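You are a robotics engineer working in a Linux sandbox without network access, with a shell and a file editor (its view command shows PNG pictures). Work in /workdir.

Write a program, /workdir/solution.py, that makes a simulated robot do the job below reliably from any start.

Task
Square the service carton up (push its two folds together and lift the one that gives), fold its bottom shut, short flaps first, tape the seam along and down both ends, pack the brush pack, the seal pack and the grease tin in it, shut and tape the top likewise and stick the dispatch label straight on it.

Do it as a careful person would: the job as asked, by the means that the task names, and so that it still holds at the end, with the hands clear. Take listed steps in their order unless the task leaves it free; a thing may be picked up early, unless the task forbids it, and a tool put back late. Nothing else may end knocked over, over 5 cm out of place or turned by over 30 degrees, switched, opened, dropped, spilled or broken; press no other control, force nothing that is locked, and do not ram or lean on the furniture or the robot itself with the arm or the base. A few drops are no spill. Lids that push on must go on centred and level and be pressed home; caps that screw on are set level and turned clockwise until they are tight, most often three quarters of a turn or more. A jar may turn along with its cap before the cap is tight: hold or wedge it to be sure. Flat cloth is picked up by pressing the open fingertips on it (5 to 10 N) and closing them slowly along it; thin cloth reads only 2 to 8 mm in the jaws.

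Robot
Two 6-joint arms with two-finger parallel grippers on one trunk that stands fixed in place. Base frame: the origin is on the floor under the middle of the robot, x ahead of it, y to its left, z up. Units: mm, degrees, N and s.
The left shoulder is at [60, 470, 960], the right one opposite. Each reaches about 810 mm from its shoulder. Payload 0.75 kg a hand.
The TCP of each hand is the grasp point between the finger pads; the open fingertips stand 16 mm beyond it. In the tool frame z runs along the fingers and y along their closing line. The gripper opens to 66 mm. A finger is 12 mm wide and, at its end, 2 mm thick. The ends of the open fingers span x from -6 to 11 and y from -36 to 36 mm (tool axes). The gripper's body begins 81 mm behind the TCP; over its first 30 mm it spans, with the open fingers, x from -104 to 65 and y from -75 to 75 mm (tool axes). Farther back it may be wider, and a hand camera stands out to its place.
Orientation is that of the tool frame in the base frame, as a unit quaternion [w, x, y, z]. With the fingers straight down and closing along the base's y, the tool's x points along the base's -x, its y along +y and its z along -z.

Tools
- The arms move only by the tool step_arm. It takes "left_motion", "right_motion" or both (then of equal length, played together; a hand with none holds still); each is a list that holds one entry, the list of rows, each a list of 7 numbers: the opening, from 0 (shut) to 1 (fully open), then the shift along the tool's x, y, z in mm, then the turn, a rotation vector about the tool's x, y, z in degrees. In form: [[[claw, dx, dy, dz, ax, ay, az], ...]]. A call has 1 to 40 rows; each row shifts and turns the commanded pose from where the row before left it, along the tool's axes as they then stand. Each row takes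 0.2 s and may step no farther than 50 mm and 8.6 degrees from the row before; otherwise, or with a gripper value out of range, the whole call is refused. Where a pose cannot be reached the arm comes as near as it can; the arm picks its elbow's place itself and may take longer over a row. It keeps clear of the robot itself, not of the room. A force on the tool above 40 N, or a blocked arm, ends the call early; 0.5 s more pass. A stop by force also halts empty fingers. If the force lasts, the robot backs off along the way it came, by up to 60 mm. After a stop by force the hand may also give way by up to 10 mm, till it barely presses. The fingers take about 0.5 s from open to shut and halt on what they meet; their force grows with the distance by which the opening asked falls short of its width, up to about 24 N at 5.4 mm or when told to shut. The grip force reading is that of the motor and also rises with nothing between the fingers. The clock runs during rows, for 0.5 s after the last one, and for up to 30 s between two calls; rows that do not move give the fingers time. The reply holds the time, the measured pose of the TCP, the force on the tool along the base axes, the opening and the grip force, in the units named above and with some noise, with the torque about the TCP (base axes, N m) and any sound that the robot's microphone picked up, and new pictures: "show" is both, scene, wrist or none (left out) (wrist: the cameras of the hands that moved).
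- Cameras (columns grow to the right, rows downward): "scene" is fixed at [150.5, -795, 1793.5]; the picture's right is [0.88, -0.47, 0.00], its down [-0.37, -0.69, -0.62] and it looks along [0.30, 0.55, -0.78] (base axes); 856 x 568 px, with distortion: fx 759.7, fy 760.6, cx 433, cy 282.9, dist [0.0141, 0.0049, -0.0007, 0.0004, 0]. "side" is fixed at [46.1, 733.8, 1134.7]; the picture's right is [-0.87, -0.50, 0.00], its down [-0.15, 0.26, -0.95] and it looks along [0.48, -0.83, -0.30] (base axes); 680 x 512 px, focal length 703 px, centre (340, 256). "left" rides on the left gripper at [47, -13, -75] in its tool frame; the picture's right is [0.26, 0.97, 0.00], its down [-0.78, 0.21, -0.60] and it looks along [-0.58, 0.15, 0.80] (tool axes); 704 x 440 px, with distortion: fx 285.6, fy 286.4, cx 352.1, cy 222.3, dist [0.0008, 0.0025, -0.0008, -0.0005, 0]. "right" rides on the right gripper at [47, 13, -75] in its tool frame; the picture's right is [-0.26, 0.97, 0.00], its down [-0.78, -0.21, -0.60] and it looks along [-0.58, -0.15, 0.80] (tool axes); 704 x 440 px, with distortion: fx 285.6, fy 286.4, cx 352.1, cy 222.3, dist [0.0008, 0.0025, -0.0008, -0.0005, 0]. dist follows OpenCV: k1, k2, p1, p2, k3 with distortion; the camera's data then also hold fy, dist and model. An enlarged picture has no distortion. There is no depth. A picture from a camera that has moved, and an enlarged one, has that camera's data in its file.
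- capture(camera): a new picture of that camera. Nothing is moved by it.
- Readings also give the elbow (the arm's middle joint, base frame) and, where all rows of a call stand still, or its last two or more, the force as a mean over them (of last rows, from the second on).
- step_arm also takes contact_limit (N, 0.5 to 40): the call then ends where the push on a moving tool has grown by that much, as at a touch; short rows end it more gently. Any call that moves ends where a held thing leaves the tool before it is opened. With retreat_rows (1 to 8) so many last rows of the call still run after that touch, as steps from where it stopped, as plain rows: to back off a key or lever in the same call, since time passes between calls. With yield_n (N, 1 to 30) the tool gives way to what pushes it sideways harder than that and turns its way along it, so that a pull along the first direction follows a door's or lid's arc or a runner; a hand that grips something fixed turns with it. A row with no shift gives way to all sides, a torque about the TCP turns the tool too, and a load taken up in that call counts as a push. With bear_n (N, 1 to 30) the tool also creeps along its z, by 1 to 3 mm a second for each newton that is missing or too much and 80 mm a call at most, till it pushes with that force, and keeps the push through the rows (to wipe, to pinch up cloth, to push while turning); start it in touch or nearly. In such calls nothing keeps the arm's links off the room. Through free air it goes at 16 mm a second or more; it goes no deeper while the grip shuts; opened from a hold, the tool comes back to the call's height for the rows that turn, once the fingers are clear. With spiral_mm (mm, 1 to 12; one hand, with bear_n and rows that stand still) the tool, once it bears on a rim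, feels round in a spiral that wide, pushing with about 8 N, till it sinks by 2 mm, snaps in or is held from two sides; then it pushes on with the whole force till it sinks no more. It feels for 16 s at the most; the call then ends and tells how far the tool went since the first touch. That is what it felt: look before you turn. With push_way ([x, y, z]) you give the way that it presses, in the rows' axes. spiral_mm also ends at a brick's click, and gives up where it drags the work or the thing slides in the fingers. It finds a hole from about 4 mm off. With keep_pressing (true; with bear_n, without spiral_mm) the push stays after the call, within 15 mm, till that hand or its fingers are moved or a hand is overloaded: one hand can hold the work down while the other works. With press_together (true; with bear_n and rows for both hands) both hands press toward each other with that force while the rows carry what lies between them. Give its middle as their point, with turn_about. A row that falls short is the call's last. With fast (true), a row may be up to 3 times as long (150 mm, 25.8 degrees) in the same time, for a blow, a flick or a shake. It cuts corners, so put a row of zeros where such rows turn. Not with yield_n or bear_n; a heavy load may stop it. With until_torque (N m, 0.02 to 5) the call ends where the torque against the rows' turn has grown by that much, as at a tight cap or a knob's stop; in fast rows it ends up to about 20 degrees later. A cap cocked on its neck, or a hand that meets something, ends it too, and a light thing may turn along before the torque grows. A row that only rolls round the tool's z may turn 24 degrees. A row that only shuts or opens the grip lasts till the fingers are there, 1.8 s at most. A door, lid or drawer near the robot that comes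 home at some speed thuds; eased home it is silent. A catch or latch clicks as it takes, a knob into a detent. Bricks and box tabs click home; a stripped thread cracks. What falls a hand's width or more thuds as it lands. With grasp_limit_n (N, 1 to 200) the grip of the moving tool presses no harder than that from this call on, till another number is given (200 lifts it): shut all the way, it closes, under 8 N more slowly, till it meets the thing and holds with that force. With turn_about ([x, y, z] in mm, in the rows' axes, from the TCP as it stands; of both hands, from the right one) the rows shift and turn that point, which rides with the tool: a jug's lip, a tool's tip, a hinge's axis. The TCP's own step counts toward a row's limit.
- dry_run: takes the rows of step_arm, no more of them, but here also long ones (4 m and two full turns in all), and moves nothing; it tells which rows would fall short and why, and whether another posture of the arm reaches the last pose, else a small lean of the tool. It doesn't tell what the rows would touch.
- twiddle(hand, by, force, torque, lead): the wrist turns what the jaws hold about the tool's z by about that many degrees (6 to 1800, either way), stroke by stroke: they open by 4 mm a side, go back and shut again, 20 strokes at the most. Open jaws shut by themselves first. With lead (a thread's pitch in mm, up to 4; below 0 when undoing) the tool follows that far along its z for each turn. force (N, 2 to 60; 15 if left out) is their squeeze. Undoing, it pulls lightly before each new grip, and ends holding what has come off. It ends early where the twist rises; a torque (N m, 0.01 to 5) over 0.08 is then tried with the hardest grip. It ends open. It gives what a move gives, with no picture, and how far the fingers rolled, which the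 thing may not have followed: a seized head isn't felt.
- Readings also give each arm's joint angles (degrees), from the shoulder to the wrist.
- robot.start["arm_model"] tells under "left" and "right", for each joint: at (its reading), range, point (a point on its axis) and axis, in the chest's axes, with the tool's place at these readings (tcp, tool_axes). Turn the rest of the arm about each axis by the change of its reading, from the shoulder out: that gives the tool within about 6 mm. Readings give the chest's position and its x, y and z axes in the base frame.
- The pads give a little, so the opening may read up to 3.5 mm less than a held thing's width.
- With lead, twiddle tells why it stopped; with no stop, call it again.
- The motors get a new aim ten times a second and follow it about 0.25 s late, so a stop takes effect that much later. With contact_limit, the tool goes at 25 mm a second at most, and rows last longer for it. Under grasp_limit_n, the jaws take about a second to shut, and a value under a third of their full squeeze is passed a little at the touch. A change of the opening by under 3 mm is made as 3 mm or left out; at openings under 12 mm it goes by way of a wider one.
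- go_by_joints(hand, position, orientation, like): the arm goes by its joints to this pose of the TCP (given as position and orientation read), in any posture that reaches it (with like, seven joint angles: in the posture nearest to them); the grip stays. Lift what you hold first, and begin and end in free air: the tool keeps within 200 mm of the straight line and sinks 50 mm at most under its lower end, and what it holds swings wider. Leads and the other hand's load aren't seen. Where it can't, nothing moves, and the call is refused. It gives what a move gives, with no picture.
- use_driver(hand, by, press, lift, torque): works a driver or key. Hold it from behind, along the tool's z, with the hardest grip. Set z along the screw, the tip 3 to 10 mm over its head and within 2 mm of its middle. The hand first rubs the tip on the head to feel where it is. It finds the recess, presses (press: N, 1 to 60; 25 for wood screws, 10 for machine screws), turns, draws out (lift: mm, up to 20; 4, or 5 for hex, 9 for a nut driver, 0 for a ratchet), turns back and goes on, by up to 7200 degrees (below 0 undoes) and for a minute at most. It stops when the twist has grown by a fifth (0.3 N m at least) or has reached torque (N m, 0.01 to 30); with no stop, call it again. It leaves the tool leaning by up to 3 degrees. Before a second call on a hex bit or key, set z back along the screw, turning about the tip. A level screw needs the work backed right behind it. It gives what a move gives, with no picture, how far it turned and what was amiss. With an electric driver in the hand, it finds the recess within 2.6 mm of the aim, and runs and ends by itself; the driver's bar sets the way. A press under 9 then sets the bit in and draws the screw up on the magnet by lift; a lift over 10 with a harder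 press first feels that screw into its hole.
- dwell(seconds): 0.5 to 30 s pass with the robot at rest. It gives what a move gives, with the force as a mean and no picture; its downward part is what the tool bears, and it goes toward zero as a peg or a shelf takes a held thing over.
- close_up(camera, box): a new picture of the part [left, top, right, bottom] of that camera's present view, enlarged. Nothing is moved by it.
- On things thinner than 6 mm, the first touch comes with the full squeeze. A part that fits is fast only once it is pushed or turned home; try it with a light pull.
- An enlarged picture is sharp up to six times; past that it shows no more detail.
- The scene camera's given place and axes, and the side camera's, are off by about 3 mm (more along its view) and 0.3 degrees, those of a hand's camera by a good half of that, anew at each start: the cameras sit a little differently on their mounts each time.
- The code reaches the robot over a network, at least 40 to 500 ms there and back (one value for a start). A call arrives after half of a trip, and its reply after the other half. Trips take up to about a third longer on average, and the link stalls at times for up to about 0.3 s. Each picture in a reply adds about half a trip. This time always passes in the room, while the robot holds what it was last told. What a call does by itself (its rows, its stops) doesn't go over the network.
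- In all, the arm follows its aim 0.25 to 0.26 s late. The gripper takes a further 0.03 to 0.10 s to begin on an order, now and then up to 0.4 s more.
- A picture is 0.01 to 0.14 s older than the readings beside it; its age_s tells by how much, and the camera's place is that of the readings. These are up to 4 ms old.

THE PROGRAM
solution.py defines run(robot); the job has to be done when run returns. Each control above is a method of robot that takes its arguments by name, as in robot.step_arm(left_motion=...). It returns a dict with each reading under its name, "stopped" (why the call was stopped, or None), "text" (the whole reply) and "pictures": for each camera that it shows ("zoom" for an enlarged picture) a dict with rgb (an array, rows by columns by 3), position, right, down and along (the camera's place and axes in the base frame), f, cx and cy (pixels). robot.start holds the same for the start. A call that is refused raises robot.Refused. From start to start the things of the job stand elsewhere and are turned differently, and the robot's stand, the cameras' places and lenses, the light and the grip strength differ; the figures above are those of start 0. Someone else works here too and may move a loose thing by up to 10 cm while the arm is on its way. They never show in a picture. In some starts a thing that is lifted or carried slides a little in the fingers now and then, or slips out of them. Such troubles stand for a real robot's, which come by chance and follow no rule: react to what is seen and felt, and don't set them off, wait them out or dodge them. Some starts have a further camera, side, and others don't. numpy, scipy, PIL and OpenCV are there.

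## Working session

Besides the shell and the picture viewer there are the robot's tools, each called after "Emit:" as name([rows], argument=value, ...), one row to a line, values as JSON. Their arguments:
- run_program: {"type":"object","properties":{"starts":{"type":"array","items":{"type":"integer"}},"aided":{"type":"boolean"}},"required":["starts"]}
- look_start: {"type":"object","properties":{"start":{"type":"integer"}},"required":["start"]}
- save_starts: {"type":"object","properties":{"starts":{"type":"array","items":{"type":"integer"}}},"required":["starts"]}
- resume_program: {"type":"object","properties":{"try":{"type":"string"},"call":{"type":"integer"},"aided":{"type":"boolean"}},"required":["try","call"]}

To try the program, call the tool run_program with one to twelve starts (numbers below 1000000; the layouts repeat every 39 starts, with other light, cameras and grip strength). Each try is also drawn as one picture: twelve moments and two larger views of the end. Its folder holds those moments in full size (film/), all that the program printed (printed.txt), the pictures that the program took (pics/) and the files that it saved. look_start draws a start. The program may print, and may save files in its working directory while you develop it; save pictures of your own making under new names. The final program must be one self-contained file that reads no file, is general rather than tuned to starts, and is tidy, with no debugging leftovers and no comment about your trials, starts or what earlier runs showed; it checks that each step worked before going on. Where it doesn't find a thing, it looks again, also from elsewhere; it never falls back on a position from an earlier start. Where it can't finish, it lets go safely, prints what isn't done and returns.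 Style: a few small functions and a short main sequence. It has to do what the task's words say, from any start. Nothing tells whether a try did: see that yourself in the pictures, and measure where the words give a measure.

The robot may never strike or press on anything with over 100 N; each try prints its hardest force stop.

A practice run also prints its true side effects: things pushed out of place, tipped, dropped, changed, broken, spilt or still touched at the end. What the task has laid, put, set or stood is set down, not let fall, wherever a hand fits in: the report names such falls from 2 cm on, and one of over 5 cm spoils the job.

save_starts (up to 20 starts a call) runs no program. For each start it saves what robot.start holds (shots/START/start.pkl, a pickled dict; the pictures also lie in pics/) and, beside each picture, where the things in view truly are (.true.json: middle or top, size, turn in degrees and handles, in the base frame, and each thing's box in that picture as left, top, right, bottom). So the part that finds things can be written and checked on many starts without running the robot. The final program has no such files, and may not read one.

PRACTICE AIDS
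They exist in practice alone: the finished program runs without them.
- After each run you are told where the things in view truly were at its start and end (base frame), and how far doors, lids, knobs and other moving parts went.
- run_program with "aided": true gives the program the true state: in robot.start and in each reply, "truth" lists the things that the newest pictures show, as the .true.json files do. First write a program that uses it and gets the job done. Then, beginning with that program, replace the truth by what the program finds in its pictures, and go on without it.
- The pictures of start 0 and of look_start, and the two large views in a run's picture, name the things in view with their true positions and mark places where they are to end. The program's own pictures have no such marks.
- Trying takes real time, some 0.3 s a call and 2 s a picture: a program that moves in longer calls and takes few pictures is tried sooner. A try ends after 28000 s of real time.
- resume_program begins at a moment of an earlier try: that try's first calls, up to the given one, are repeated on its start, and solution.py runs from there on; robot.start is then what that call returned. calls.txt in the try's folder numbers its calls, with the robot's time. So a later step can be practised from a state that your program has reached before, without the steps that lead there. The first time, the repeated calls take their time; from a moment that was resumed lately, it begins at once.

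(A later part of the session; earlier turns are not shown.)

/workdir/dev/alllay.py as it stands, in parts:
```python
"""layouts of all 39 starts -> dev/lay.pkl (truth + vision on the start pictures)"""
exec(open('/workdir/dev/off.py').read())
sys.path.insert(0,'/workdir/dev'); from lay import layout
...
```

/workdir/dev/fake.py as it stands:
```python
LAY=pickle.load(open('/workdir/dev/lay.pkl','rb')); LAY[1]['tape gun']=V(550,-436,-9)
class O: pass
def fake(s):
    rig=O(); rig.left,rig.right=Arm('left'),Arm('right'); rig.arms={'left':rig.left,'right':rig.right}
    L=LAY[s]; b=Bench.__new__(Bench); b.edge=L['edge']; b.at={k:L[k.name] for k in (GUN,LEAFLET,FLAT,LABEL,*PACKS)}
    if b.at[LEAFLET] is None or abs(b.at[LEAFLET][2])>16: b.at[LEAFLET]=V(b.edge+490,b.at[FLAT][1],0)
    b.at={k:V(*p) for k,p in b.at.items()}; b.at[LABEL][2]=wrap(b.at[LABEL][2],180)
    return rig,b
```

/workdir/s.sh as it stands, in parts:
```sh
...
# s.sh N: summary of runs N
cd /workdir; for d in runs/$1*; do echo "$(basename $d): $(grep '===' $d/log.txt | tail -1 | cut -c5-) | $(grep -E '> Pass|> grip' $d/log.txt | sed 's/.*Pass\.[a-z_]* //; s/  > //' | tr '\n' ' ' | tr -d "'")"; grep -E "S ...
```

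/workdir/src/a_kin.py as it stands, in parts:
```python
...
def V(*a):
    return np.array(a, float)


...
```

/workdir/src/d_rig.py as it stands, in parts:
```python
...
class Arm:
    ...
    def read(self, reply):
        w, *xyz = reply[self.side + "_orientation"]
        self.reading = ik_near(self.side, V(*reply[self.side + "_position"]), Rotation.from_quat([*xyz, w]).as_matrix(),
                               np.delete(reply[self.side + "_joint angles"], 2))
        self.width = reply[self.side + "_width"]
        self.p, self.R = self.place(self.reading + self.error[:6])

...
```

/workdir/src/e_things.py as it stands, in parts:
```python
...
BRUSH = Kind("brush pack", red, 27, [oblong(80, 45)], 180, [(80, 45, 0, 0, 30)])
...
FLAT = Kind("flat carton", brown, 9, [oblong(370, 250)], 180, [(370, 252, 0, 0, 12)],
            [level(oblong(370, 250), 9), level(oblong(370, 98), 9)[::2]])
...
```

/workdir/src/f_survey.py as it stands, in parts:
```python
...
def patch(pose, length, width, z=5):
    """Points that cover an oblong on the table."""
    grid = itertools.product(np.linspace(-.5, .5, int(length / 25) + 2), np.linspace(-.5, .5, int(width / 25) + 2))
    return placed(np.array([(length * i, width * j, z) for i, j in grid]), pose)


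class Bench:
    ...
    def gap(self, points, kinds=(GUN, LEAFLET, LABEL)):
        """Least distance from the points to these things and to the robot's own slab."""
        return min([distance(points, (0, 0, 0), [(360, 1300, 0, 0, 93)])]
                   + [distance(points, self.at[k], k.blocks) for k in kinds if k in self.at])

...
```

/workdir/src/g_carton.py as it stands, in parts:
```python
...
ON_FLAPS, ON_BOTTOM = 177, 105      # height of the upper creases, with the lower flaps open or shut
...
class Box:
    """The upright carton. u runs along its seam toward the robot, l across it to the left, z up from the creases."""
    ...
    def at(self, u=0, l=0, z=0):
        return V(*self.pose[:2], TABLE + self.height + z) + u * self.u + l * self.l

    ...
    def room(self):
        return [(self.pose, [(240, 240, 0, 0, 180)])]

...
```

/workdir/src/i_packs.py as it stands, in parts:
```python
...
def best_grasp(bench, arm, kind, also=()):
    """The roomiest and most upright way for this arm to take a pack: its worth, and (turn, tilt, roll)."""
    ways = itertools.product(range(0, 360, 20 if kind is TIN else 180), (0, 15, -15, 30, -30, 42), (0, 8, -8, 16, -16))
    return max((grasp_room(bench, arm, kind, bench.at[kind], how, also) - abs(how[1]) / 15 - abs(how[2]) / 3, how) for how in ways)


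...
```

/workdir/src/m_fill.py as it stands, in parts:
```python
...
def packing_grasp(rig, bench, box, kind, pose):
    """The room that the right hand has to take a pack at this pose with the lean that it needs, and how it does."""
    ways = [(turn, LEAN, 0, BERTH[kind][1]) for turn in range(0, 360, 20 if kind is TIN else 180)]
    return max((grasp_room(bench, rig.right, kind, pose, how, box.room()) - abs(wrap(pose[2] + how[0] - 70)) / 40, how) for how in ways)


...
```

```bash
cd /workdir; c(){ sed 's/stopped in row/row/; s/the force on the tool//; s/  */ /g; s/\[ /[/g' | cut -c1-${1:-170}; }; sed -n '/=== gun done/,/=== tape done/p' runs/091_start4/log.txt | sed 's/ R\[[^]]*\]//; s/ c\[[^]]*\] y[-0-9]* t90//; s/ T[-0-9.,]*$//' | c 130 | head -20; grep -B4 -A1 "held thing" runs/091_start3/log.txt | c 120; tail -6 runs/091_start3/log.txt | c 140 | head -5
```

```text
=== gun done call=256 t=817
#257 far_end:1302 e[-2 -1 -2] F[2 0 -9] w21.8 gun77 roller[-310 -285 55] t1 
#259 far_end:1304 e[-1 1 -1] F[-5 -1 -6] w21.8 gun-0 roller[-97 -181 46] t87 
#260 far_end:1305 e[5 2 -16] F[18 5 0] w21.8 gun-4 roller[-144 -6 -16] t88 
#261 far_end:1307 e[0 2 1] F[16 4 -1] w21.8 gun-2 roller[-143 -4 -25] t88 
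#262 far_end:1308 e[6 -7 7] F[18 2 -2] w23.6 gun8 roller[-123 -6 -25] t90 heard: rip 
#263 far_end:1308 e[-2 -1 12] F[-13 -4 -8] w21.9 gun-0 roller[-131 0 -16] t91 
#264 far_end:1312 e[4 2 -10] F[17 4 0] w21.9 gun-4 roller[-105 -2 20] t89 
 > Pass.far_end True (32s)
#265 along:1317 e[0 0 -1] F[17 5 0] w21.9 gun-3 roller[-103 -5 14] t90 
#266 along:1318 e[-3 -4 5] F[9 1 15] w21.8 gun-5 roller[-13 -8 14] t90 heard: rip, rip, rip 
#267 along:1319 L[419 -70 947] e[2 -5 6] F[1 -2 4] w66.0 gun-5 roller[-11 -9 15] t89 W89 B90,90,90,90
#268 along:1320 L[417 -62 934] e[0 4 -3] F[10 -12 16] w65.7 gun-5 roller[-9 -13 15] t90 W89 B90,90,90,90
#269 along:1321 e[-8 0 1] F[2 0 -9] w21.9 gun-1 roller[121 -13 40] t89 heard: snap W89 B90,90,90,90
 > Pass.along 'rrrsnap' (20s)
#270 turn:1297 e[0 0 1] F[4 6 -2] w21.9 gun22 roller[109 -7 32] t108 
#272 turn:1297 e[0 -2 -1] F[2 -6 -4] w21.9 gun64 roller[107 -15 37] t91 W89 B90,90,90,90
#273 near_end:1327 e[3 0 -2] F[0 1 0] w21.9 gun75 roller[136 -11 -6] t90 
#274 near_end:1328 e[1 0 -2] F[-1 1 -2] w21.9 gun74 roller[133 -13 -19] t90 
#275 near_end:1329 e[-11 5 0] F[-11 10 -8] w22.5 gun71 roller[128 -13 -25] t91 heard: rip 
#79 take:906 L[382 35 840] e[2 1 -1] F[1 -1 2] w65.9 b[378 35 755]y-43t0 c[480, -162, 742] y-79 t0 W2 B0,0,0,0 T0,.,0,0
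#80 take:907 L[378 32 793] e[-2 -2 0] F[2 -1 2] w65.9 b[378 35 755]y-43t0 
#81 take:908 L[381 36 770] e[2 1 -1] F[1 0 2] w65.9 b[378 35 755]y-43t0 
#83 take:910 L[376 34 816] e[-3 -1 -5] F[1 0 -6] w44.5 b[373 33 803]y-43t0 
#84 shift_pack:940 L[375 34 867] e[-2 0 2] F[0 1 1] w26.5 b[375 31 755]y-40t0 STOP row 3 (left hand): the held thing lef
#86 let_go:1505 L[373 35 889] e[-1 1 -7] F[0 0 -4] w65.9 
#133 push_folds:1062 L[375 -21 752] e[3 0 12] F[-2 1 1] w0.0 STOP row 7 (left hand): changed by as much as was asked; the c 
#134 push_folds:1063 R[468 -425 774] e[1 0 6] F[-8 1 3] w0.0 
#135 push_folds:1063 R[471 -424 753] e[4 1 13] F[-4 0 4] w0.0 STOP row 7 (right hand): changed by as much as was asked; the 
#136 push_folds:1064 L[374 -20 753] e[1 0 1] F[7 -7 -2] w0.0 R[466 -426 756] e[-1 -1 -5] F[7 0 -5] w0.0 
#137 push_folds:1065 L[377 -35 752] e[1 -1 1] F[3 -2 -1] w0.0 R[463 -414 759] e[-1 -2 -2] F[-2 1 0] w0.0 STOP row 9 (left hand): passed its 
```

```bash
cd /workdir; cat > /tmp/a.py <<'E'
exec(open('dev/off.py').read()); exec(open('dev/fake.py').read())
rig,b=fake(21); b.end=480; del b.at[FLAT]; b.at[BRUSH]=V(379,324,0); box=Box((335,-160,169),ON_BOTTOM)
print(b.edge,best_grasp(b,rig.left,BRUSH,box.room()))
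for y in range(175,-51,-25):
    o=f'{y:4d} '
    for x in range(255,620,25):
        r=max((packing_grasp(rig,b,box,BRUSH,V(x,y,a))[0],a) for a in range(0,180,30))
        free=b.gap(patch((x,y,r[1]),80,45),set(b.at)-{BRUSH})>28
        o+=f"{r[0]:4.0f}{'*' if free else ' '}" if r[0]>-50 else '   . '
    print(o)
E
python3 /tmp/a.py; grep -E "Bench.locate|^\[|^[0-9]" runs/091_start21/log.txt | head -3 | cut -c1-200
```

```text
204.0 (12.0, (180, 0, 0))
 175    .    .    .    .    .    .    .    .    .    .    .    .    .    .    . 
 150  -11   -8    .    .    .    .    .    .    .    .    .    .    .    .    . 
 125   -4    4   -4   -4    .    .    .    .    .    .    .    .    .    .    . 
 100   -4   10   11   10    9   -2    .    .    .    .    .    .    .    .    . 
  75   -4    4   10    9   10   11    1  -27    .    .    .    .    .    .    . 
  50  -11*  -4*   1*  -8*  -3*   2    0   -3  -19    .    .    .    .    .    . 
  25  -15* -18* -23* -19* -14* -23  -18  -13  -23  -23    .    .    .    .    . 
   0  -27* -29* -33* -33* -38* -34* -29* -38  -33  -25  -24    .    .    .    . 
 -25  -33* -34* -35* -34* -45* -40*   .  -49* -44* -39  -39  -19    .    .    . 
 -50  -43* -48* -49* -49* -49* -45*   .    .    .  -46* -38* -20  -16    .    . 
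204.0 496.0 tape [ 409. -539.   19.] leafl[ 721. -159.  -15.] flat [ 395. -273.   86.] dispa[493.  95. -19.] seal [298. 149.  -1.] brush[334.  25.  84.] greas[403. 250.   0.]
  > Bench.locate flat carton [ 393.1 -272.8   85.2] true [ 395.8 -272.8  -94. ] (22s)
  > Bench.locate brush pack [333.1  24.6  84.1] true [335.  25.  84.] 
```

```bash
cd /workdir; ls; wc -l src/*; cp -r src bak_$(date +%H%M)
```

```text
__pycache__
bak
cfg.txt
dev
l.sh
ls_true.py
m.sh
mk.sh
pics
r.sh
runs
s.sh
shots
solution.py
src
start0
  130 src/a_kin.py
   88 src/b_cam.py
   81 src/c_fit.py
  201 src/d_rig.py
  126 src/e_things.py
   90 src/f_survey.py
   83 src/g_carton.py
   73 src/h_site.py
   85 src/i_packs.py
  190 src/j_square.py
   96 src/k_close.py
  106 src/k_tape.py
   33 src/l_turn.py
   56 src/m_fill.py
   58 src/n_label.py
   24 src/y_main.py
 1520 total
```

```bash
cd /workdir; cat src/a_kin.py src/b_cam.py src/d_rig.py
```

```text
"""Erect, tape, pack, close and label the service carton."""
import itertools

import cv2
import numpy as np
from scipy.optimize import least_squares
from scipy.spatial.transform import Rotation

X, Y, Z = np.eye(3)
TABLE = 740.0


class Failed(Exception):
    """A step did not work and cannot be put right."""


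# ---------------------------------------------------------------- geometry

def V(*a):
    return np.array(a, float)


def norm(v):
    return float(np.linalg.norm(v))


def unit(v):
    return v / norm(v)


def rot(v):
    return Rotation.from_rotvec(v, degrees=True).as_matrix()


def rotvec(R):
    return Rotation.from_matrix(R).as_rotvec(degrees=True)


def cs(a):
    return np.cos(np.radians(a)), np.sin(np.radians(a))


def az(a):
    return V(*cs(a), 0)


def bearing(v):
    return np.degrees(np.arctan2(v[1], v[0]))


def wrap(a, period=360):
    return (a + period / 2) % period - period / 2


def aim(a, tilt):
    """Direction that leans from straight down toward the bearing a."""
    c, s = cs(tilt)
    return s * az(a) - c * Z


def tool(z, x=None, y=None):
    """Tool axes with the fingers along z, and x or y as near as possible to what is given."""
    z = unit(z)
    x = unit(np.cross(y, z) if x is None else x - z * (z @ x))
    return np.stack([x, np.cross(z, x), z], 1)


def tip(p, R, y=0):
    """Hand pose that puts the fingertip (y mm off the middle) at p."""
    return p - R @ V(2, y, 16), R


# ---------------------------------------------------------------- arm kinematics

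SHOULDER = {"left": V(60, 470, 960), "right": V(60, -470, 960)}
LOW, HIGH = V(-175, -104, 2, -175, -105, -175), V(175, 70, 178, 175, 126, 175)
STIFFNESS = V(150, 250, 300, 79, 70, 10.4)      # N m / rad
FRICTION = V(.25, .85, .5, .25, .3, .25)        # degrees by which a moving joint trails
LINKS = [0 * X, V(60, 0, 300), 300 * X, 0 * X, 200 * X, 0 * X]


def chain(side, q):
    """Joint axes, joint points, and the pose of the TCP."""
    s = 1 if side == "right" else -1
    own = np.array([s * Z, Y, Y, s * X, Y, s * X])
    p, R, axes, points = SHOULDER[side], np.eye(3), [], []
    for a, turn, link in zip(own, rot(own * (q - V(0, 0, 90, 0, 0, 0))[:, None]), LINKS):
        axes.append(R @ a)
        points.append(p)
        R = R @ turn
        p = p + R @ link
    return np.array(axes), np.array(points), p, np.stack([-R[:, 2], R[:, 1], R[:, 0]], 1)


def fk(side, q):
    return chain(side, q)[2:]


def ik(side, p, R, flip=False):
    """Joint angles for a pose; flip picks the wrist posture that is bent upward."""
    w = p - 200 * R[:, 2] - SHOULDER[side]
    bend = np.arccos(np.clip((w @ w - 305.9 ** 2 - 300 ** 2) / (2 * 305.9 * 300), -1, 1))
    lean = np.arctan2(norm(w[:2]), w[2]) - np.arctan2(300 * np.sin(bend), 305.9 + 300 * np.cos(bend))
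    shoulder, elbow = np.degrees(lean) - 11.31, np.degrees(bend) + 11.31
    M = (rot(Z * bearing(w)) @ rot(Y * (shoulder + elbow - 90))).T @ np.stack([R[:, 2], R[:, 1], -R[:, 0]], 1)
    roll, pitch, twist = np.degrees([np.arctan2(M[1, 0], -M[2, 0]), np.arccos(np.clip(M[0, 0], -1, 1)),
                                     np.arctan2(M[0, 1], M[0, 2])])
    if flip:
        roll, pitch, twist = wrap(roll + 180), -pitch, wrap(twist + 180)
    s = 1 if side == "right" else -1
    return V(s * bearing(w), shoulder, elbow, s * roll, pitch, s * twist)


def ik_near(side, p, R, q0):
    both = [q0 + wrap(ik(side, p, R, flip) - q0) for flip in (False, True)]
    return min(both, key=lambda q: np.abs(q - q0).sum())


def slack(q):
    """Degrees left to the nearest joint limit or to the stretched elbow."""
    return min((q - LOW).min(), (HIGH - q).min(), q[2] - 22)


def shifted(side, q, error, p, R):
    """Where a frame on the hand truly is; error holds the joints' offsets (6) and the shoulder's (3)."""
    (p0, R0), (p1, R1) = fk(side, q), fk(side, q + error[:6])
    M = R1 @ R0.T
    return p1 + error[6:] + M @ (p - p0), M @ R


# ---------------------------------------------------------------- cameras

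class View:
    """A picture with its camera; q holds the joint readings if it rides on a hand."""

    def __init__(self, name, pic, q=None):
        self.name, self.q, self.rgb = name, q, np.ascontiguousarray(pic["rgb"])
        self.K = np.array([[pic["f"], 0, pic["cx"]], [0, pic.get("fy", pic["f"]), pic["cy"]], [0, 0, 1]])
        self.dist = V(*pic.get("dist", [0] * 5))
        self.given = V(*pic["position"]), np.stack([pic["right"], pic["down"], pic["along"]], 1)
        self.p, self.R = self.given
        self.log = np.log(cv2.GaussianBlur(np.float32(self.rgb), (0, 0), .7) + 12)

    def correct(self, errors):
        """errors[name]: turn (3) and shift (3) of the camera on its mount, then the arm's errors."""
        (p, R), e = self.given, errors[self.name]
        p, R = p + R @ e[3:6], R @ rot(e[:3])
        self.p, self.R = (p, R) if self.q is None else shifted(self.name, self.q, e[6:], p, R)
        self.wood = errors.get(self.name + " wood")
        return self

    def project(self, P):
        d = (P - self.p) @ self.R
        z = np.maximum(d[..., 2], 1)
        x, y = np.clip(d[..., 0] / z, -3, 3), np.clip(d[..., 1] / z, -3, 3)
        k1, k2, p1, p2, k3 = self.dist
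        r = np.minimum(x * x + y * y, 2.5)
        s = 1 + r * (k1 + r * (k2 + r * k3))
        x, y = x * s + 2 * p1 * x * y + p2 * (r + 2 * x * x), y * s + p1 * (r + 2 * y * y) + 2 * p2 * x * y
        return np.stack([x * self.K[0, 0] + self.K[0, 2], y * self.K[1, 1] + self.K[1, 2]], -1)

    def rays(self, uv):
        """Directions of pixels in the camera's own axes."""
        n = cv2.undistortPoints(np.float64(uv).reshape(-1, 1, 2), self.K, self.dist).reshape(-1, 2)
        return np.c_[n, np.ones(len(n))]

    def on_plane(self, uv, z):
        d = self.rays(uv) @ self.R.T
        return self.p + d * (z - self.p[2]) / d[:, 2:]


def match_features(views):
    """Rows (view i, view j, ray in i, ray in j) of points that two views share."""
    sift, found, rows = cv2.SIFT_create(1200, contrastThreshold=.02), [], []
    for v in views:
        grey = cv2.cvtColor(v.rgb, cv2.COLOR_RGB2GRAY)
        lit = cv2.blur(grey, (9, 9)) > .33 * np.percentile(grey, 85)
        points, d = sift.detectAndCompute(grey, lit.astype(np.uint8))
        found.append((v.rays([k.pt for k in points]), np.sqrt(d / d.sum(1, keepdims=True))))
    for i, j in itertools.combinations(range(len(views)), 2):
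        pairs = cv2.BFMatcher().knnMatch(found[i][1], found[j][1], 2)
        m = np.array([(a.queryIdx, a.trainIdx) for a, b in pairs if a.distance < .72 * b.distance])
        if len(m) < 15 or norm(views[i].p - views[j].p) < 40:
            continue
        a, b = found[i][0][m[:, 0]], found[j][0][m[:, 1]]
        good = cv2.findEssentialMat(a[:, :2], b[:, :2], np.eye(3), cv2.RANSAC, .999, .003)[1]
        good = np.flatnonzero(good) if good is not None else []
        if len(good) >= 15:
            rows += [(i, j, *a[k], *b[k]) for k in good[::len(good) // 30 + 1]]
    return np.array(rows)


def calibrate(views):
    """Joint offsets and camera mount errors that make the rays to shared points meet."""
    m = match_features(views)
    if len(m) < 300:
        raise Failed("the cameras see too little to calibrate the arms")
    i, j = m[:, :2].T.astype(int)
    hand = [.12] * 3 + [1.2] * 3 + [1, .7, .7, 2.5, 2.5, 2.5] + [5, 2, 2]
    spread = V(*hand, *hand, *[.25] * 3, 2.5, 2.5, 5)

    def errors(x):
        return dict(zip(("left", "right", "scene"), np.split(x * spread, [15, 30])))

    def residual(x, scale):
        e = errors(x)
        p, R = map(np.array, zip(*[(v.correct(e).p, v.R) for v in views]))
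        a, b = np.einsum("nij,nj->ni", R[i], m[:, 2:5]), np.einsum("nij,nj->ni", R[j], m[:, 5:])
        na, nb = np.cross(p[i] - p[j], a), np.cross(p[i] - p[j], b)
        r = 286 * (na * b).sum(1) / np.sqrt((na * na + nb * nb).sum(1)) / scale
        return np.r_[np.sign(r) * np.sqrt(np.log1p(r * r)) * .7, x]

    x = np.zeros(len(spread))
    for scale in (8, 2, .6):
        x = least_squares(residual, x, args=(scale,), max_nfev=15).x
    return errors(x)


# ---------------------------------------------------------------- the robot

OTHER = {"left": "right", "right": "left"}
DOWN = tool(-Z, x=-X)
PARK = V(-75, -25, 115, 0, 80, 0)
HOVER = 1050        # a hand at this height passes over everything


class Arm:
    """What is known of one arm. Poses are true ones: its errors are taken out on the way to the robot."""

    def __init__(self, side):
        self.side, self.error, self.opening = side, np.zeros(9), 66
        self.lag, self.push = np.zeros(6), np.zeros(3)

    def read(self, reply):
        w, *xyz = reply[self.side + "_orientation"]
        self.reading = ik_near(self.side, V(*reply[self.side + "_position"]), Rotation.from_quat([*xyz, w]).as_matrix(),
                               np.delete(reply[self.side + "_joint angles"], 2))
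        self.width = reply[self.side + "_width"]
        self.p, self.R = self.place(self.reading + self.error[:6])

    def place(self, q):
        p, R = fk(self.side, q)
        return p + self.error[6:], R

    def solve(self, p, R, flip=False):
        return ik(self.side, p - self.error[6:], R, flip)

    def reaches(self, p, R, flip=False, margin=4):
        wrist = (p - 200 * R[:, 2] - SHOULDER[self.side])[:2]
        return slack(self.solve(p, R, flip)) > margin and norm(wrist) > 200

    def above(self, p, R, height):
        """The place at that height over p, or as near to it as the arm reaches."""
        p = V(*p[:2], max(p[2], height))
        while self.solve(p, R)[2] < 30:
            p = p + 5 * unit((SHOULDER[self.side] - p + 200 * R[:, 2]) * V(1, 1, 0))
        return p

    def anchor(self):
        """Take the place where the arm has got to as the one it was sent to."""
        self.q = self.reading + self.error[:6]
        self.sent = self.command()

    def command(self):
        """Pose to ask for, so that the soft, rubbing joints reach q and press with the push."""
        axes, points, p, _ = chain(self.side, self.q)
        give = np.degrees(np.cross(axes, p - points) @ self.push / 1000 / STIFFNESS)
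        return fk(self.side, self.q - self.error[:6] + self.lag + give)

    def row(self, p, R, push):
        q = ik_near(self.side, p - self.error[6:], R, self.q)
        if slack(q) < -6 or np.abs(q - self.q).max() > 40:
            raise Failed(f"the {self.side} arm cannot reach {p.round()}")
        self.lag = np.clip(self.lag + (q - self.q) * FRICTION / .12, -FRICTION, FRICTION)
        self.q, self.push = q, push
        (p0, R0), (p1, R1) = self.sent, self.command()
        shift, turn = R0.T @ (p1 - p0), rotvec(R0.T @ R1)
        shift, turn = shift * min(1, 49.5 / (norm(shift) + 1e-9)), turn * min(1, 8.5 / (norm(turn) + 1e-9))
        self.sent = p0 + R0 @ shift, R0 @ rot(turn)
        return [float(v) for v in (min(self.opening / 66, 1), *shift, *turn)]


class Rig:
    """The two arms and their cameras."""

    def __init__(self, robot):
        self.robot, self.heard = robot, ""
        self.errors = {"left": np.zeros(15), "right": np.zeros(15), "scene": np.zeros(6)}
        self.arms = {side: Arm(side) for side in SHOULDER}
        self.left, self.right = self.arms["left"], self.arms["right"]
        self.scene = View("scene", robot.capture(camera="scene")["pictures"]["scene"])
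        self.reply = robot.start
        self.set_errors(self.errors)

    def set_errors(self, errors):
        self.errors = errors
        self.scene.correct(errors)
        for side, arm in self.arms.items():
            arm.error = errors[side][6:]
            arm.read(self.reply)
            arm.anchor()

    def call(self, name, **arguments):
        self.reply = getattr(self.robot, name)(**arguments)
        self.heard += "".join(line for line in self.reply["text"].splitlines() if "heard" in line)
        for arm in self.arms.values():
            arm.read(self.reply)
        return self.reply["stopped"] or ("out of reach" if "out of reach" in self.reply["text"] else None)

    def move(self, speed=150, turn=40, touching=False, left=None, right=None, **options):
        """Go through goals (p, R, push in N, opening in mm; the last two may be left out), both hands in step.

        Tells why it stopped early, if it did."""
        paths = {arm: path if isinstance(path, list) else [path]
                 for arm, path in ((self.left, left), (self.right, right)) if path is not None}
        rows = {arm: [] for arm in paths}
        for arm in paths:
            if not touching and not arm.push.any():
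                arm.anchor()
        for goals in zip(*paths.values()):
            legs = []
            for arm, (p, R, *rest) in zip(paths, goals):
                p0, R0 = arm.place(arm.q)
                push, arm.opening = rest + [0 * Z, arm.opening][len(rest):]
                legs.append((arm, p0, p - p0, R0, rotvec(R0.T @ R), arm.push, push - arm.push))
            n = int(max(max(norm(dp) / min(speed / 5, 28), norm(dr) / min(turn / 5, 6), norm(df) / 4)
                        for _, _, dp, _, dr, _, df in legs)) + 1
            for k in np.arange(1, n + 1) / n:
                for arm, p0, dp, R0, dr, f0, df in legs:
                    rows[arm].append(arm.row(p0 + k * dp, R0 @ rot(k * dr), f0 + k * df))
        for i in range(0, len(rows[arm]), 40):
            stopped = self.call("step_arm", **{a.side + "_motion": [r[i:i + 40]] for a, r in rows.items()}, **options)
            if stopped:
                for arm in paths:
                    arm.lag, arm.push = np.zeros(6), np.zeros(3)
                    arm.anchor()
                return stopped

    def go(self, *arguments, **options):
        """A move that has to run to its end."""
        stopped = self.move(*arguments, **options)
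        if stopped:
            raise Failed(f"a move was stopped: {stopped}")

    def grip(self, arm, width, force=200):
        arm.opening = width
        self.call("step_arm", **{arm.side + "_motion": [[[width / 66, 0, 0, 0, 0, 0, 0]] * 5]}, grasp_limit_n=force)

    def follow(self, arm, joints, speed=250):
        """Go through joint angles; where the wrist passes its straight posture, it has to hop by its joints."""
        bent = [q for q in joints if abs(q[4]) > 7 or q is joints[-1]]
        before = [q for q in bent if q[4] * arm.q[4] > 0]
        if before:
            self.go(speed, **{arm.side: [arm.place(q) for q in before]})
        if len(before) < len(bent):
            q = bent[len(before)] - arm.error[:6]
            p, R = fk(arm.side, q)
            self.call("go_by_joints", hand=arm.side, position=p.tolist(), like=np.insert(q, 2, 0).tolist(),
                      orientation=np.roll(Rotation.from_matrix(R).as_quat(), 1).tolist())
            arm.lag = np.zeros(6)
            self.go(speed, **{arm.side: [arm.place(q) for q in bent[len(before):]]})

    def swing(self, arm, p, R, flip=False, speed=250):
        """Go to a pose by the shortest way of the joints, with the hand held up on the way."""
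        q0, q1 = arm.reading + arm.error[:6], arm.solve(p, R, flip)
        joints = []
        for k in np.linspace(0, 1, int(np.abs(q1 - q0).max() / 3) + 2)[1:]:
            q = q0 + k * (q1 - q0)
            while arm.place(q)[0][2] < arm.p[2] + k * (p[2] - arm.p[2]) - 1:
                q[1] -= .2
            joints.append(q)
        self.follow(arm, joints, speed)

    def park(self, *arms):
        for arm in arms:
            if np.abs(arm.q - PARK).max() > 5:
                self.rise(arm)
                self.swing(arm, *arm.place(PARK))

    def rise(self, arm, height=HOVER):
        if arm.p[2] < height - 10:
            self.go(**{arm.side: [(arm.above(arm.p, arm.R, z), arm.R) for z in np.linspace(arm.p[2], height, 4)[1:]]})

    def hover(self, arm, p, R, flip=False, height=HOVER):
        """Take the hand up, over, and down to a pose in the open."""
        self.rise(arm, height)
        self.swing(arm, arm.above(p, R, height), R, flip)
        self.go(**{arm.side: (p, R)})

    def touch(self, arm, p, R, depth=14):
        """Go down through a pose till the hand meets something; tells how far above the pose that was."""
        self.go(**{arm.side: (p + 14 * Z, R)}, speed=80)
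        if not self.move(25, contact_limit=10, **{arm.side: (p - depth * Z, R)}):
            raise Failed(f"the {arm.side} hand touched nothing")
        return arm.p[2] - p[2]

    def view(self, arm):
        """A picture from the hand's camera."""
        self.call("dwell", seconds=.5)
        picture = self.robot.capture(camera=arm.side)["pictures"][arm.side]
        return View(arm.side, picture, arm.reading).correct(self.errors)

    def overview(self, centre=None, size=500):
        """A picture from the fixed camera, enlarged about a point if one is given."""
        if centre is None:
            return View("scene", self.robot.capture(camera="scene")["pictures"]["scene"]).correct(self.errors)
        frame = V(*self.scene.rgb.shape[1::-1])
        half = frame * min(.5, size * self.scene.K[0, 0] / norm(centre - self.scene.p) / frame[1] / 2)
        middle = np.clip(self.scene.project(centre), half, frame - half)
        box = [int(v) for v in (*(middle - half), *(middle + half))]
        return View("scene", self.robot.close_up(camera="scene", box=box)["pictures"]["zoom"]).correct(self.errors)


def eye(place, target, roll=0):
    """Hand pose that has its camera at that place, with the target in view beyond the fingers."""
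    R = tool(target - place, x=-X) @ rot(Z * roll) @ rot(Y * 25)
    return place - R @ V(47, 0, -75), R
```

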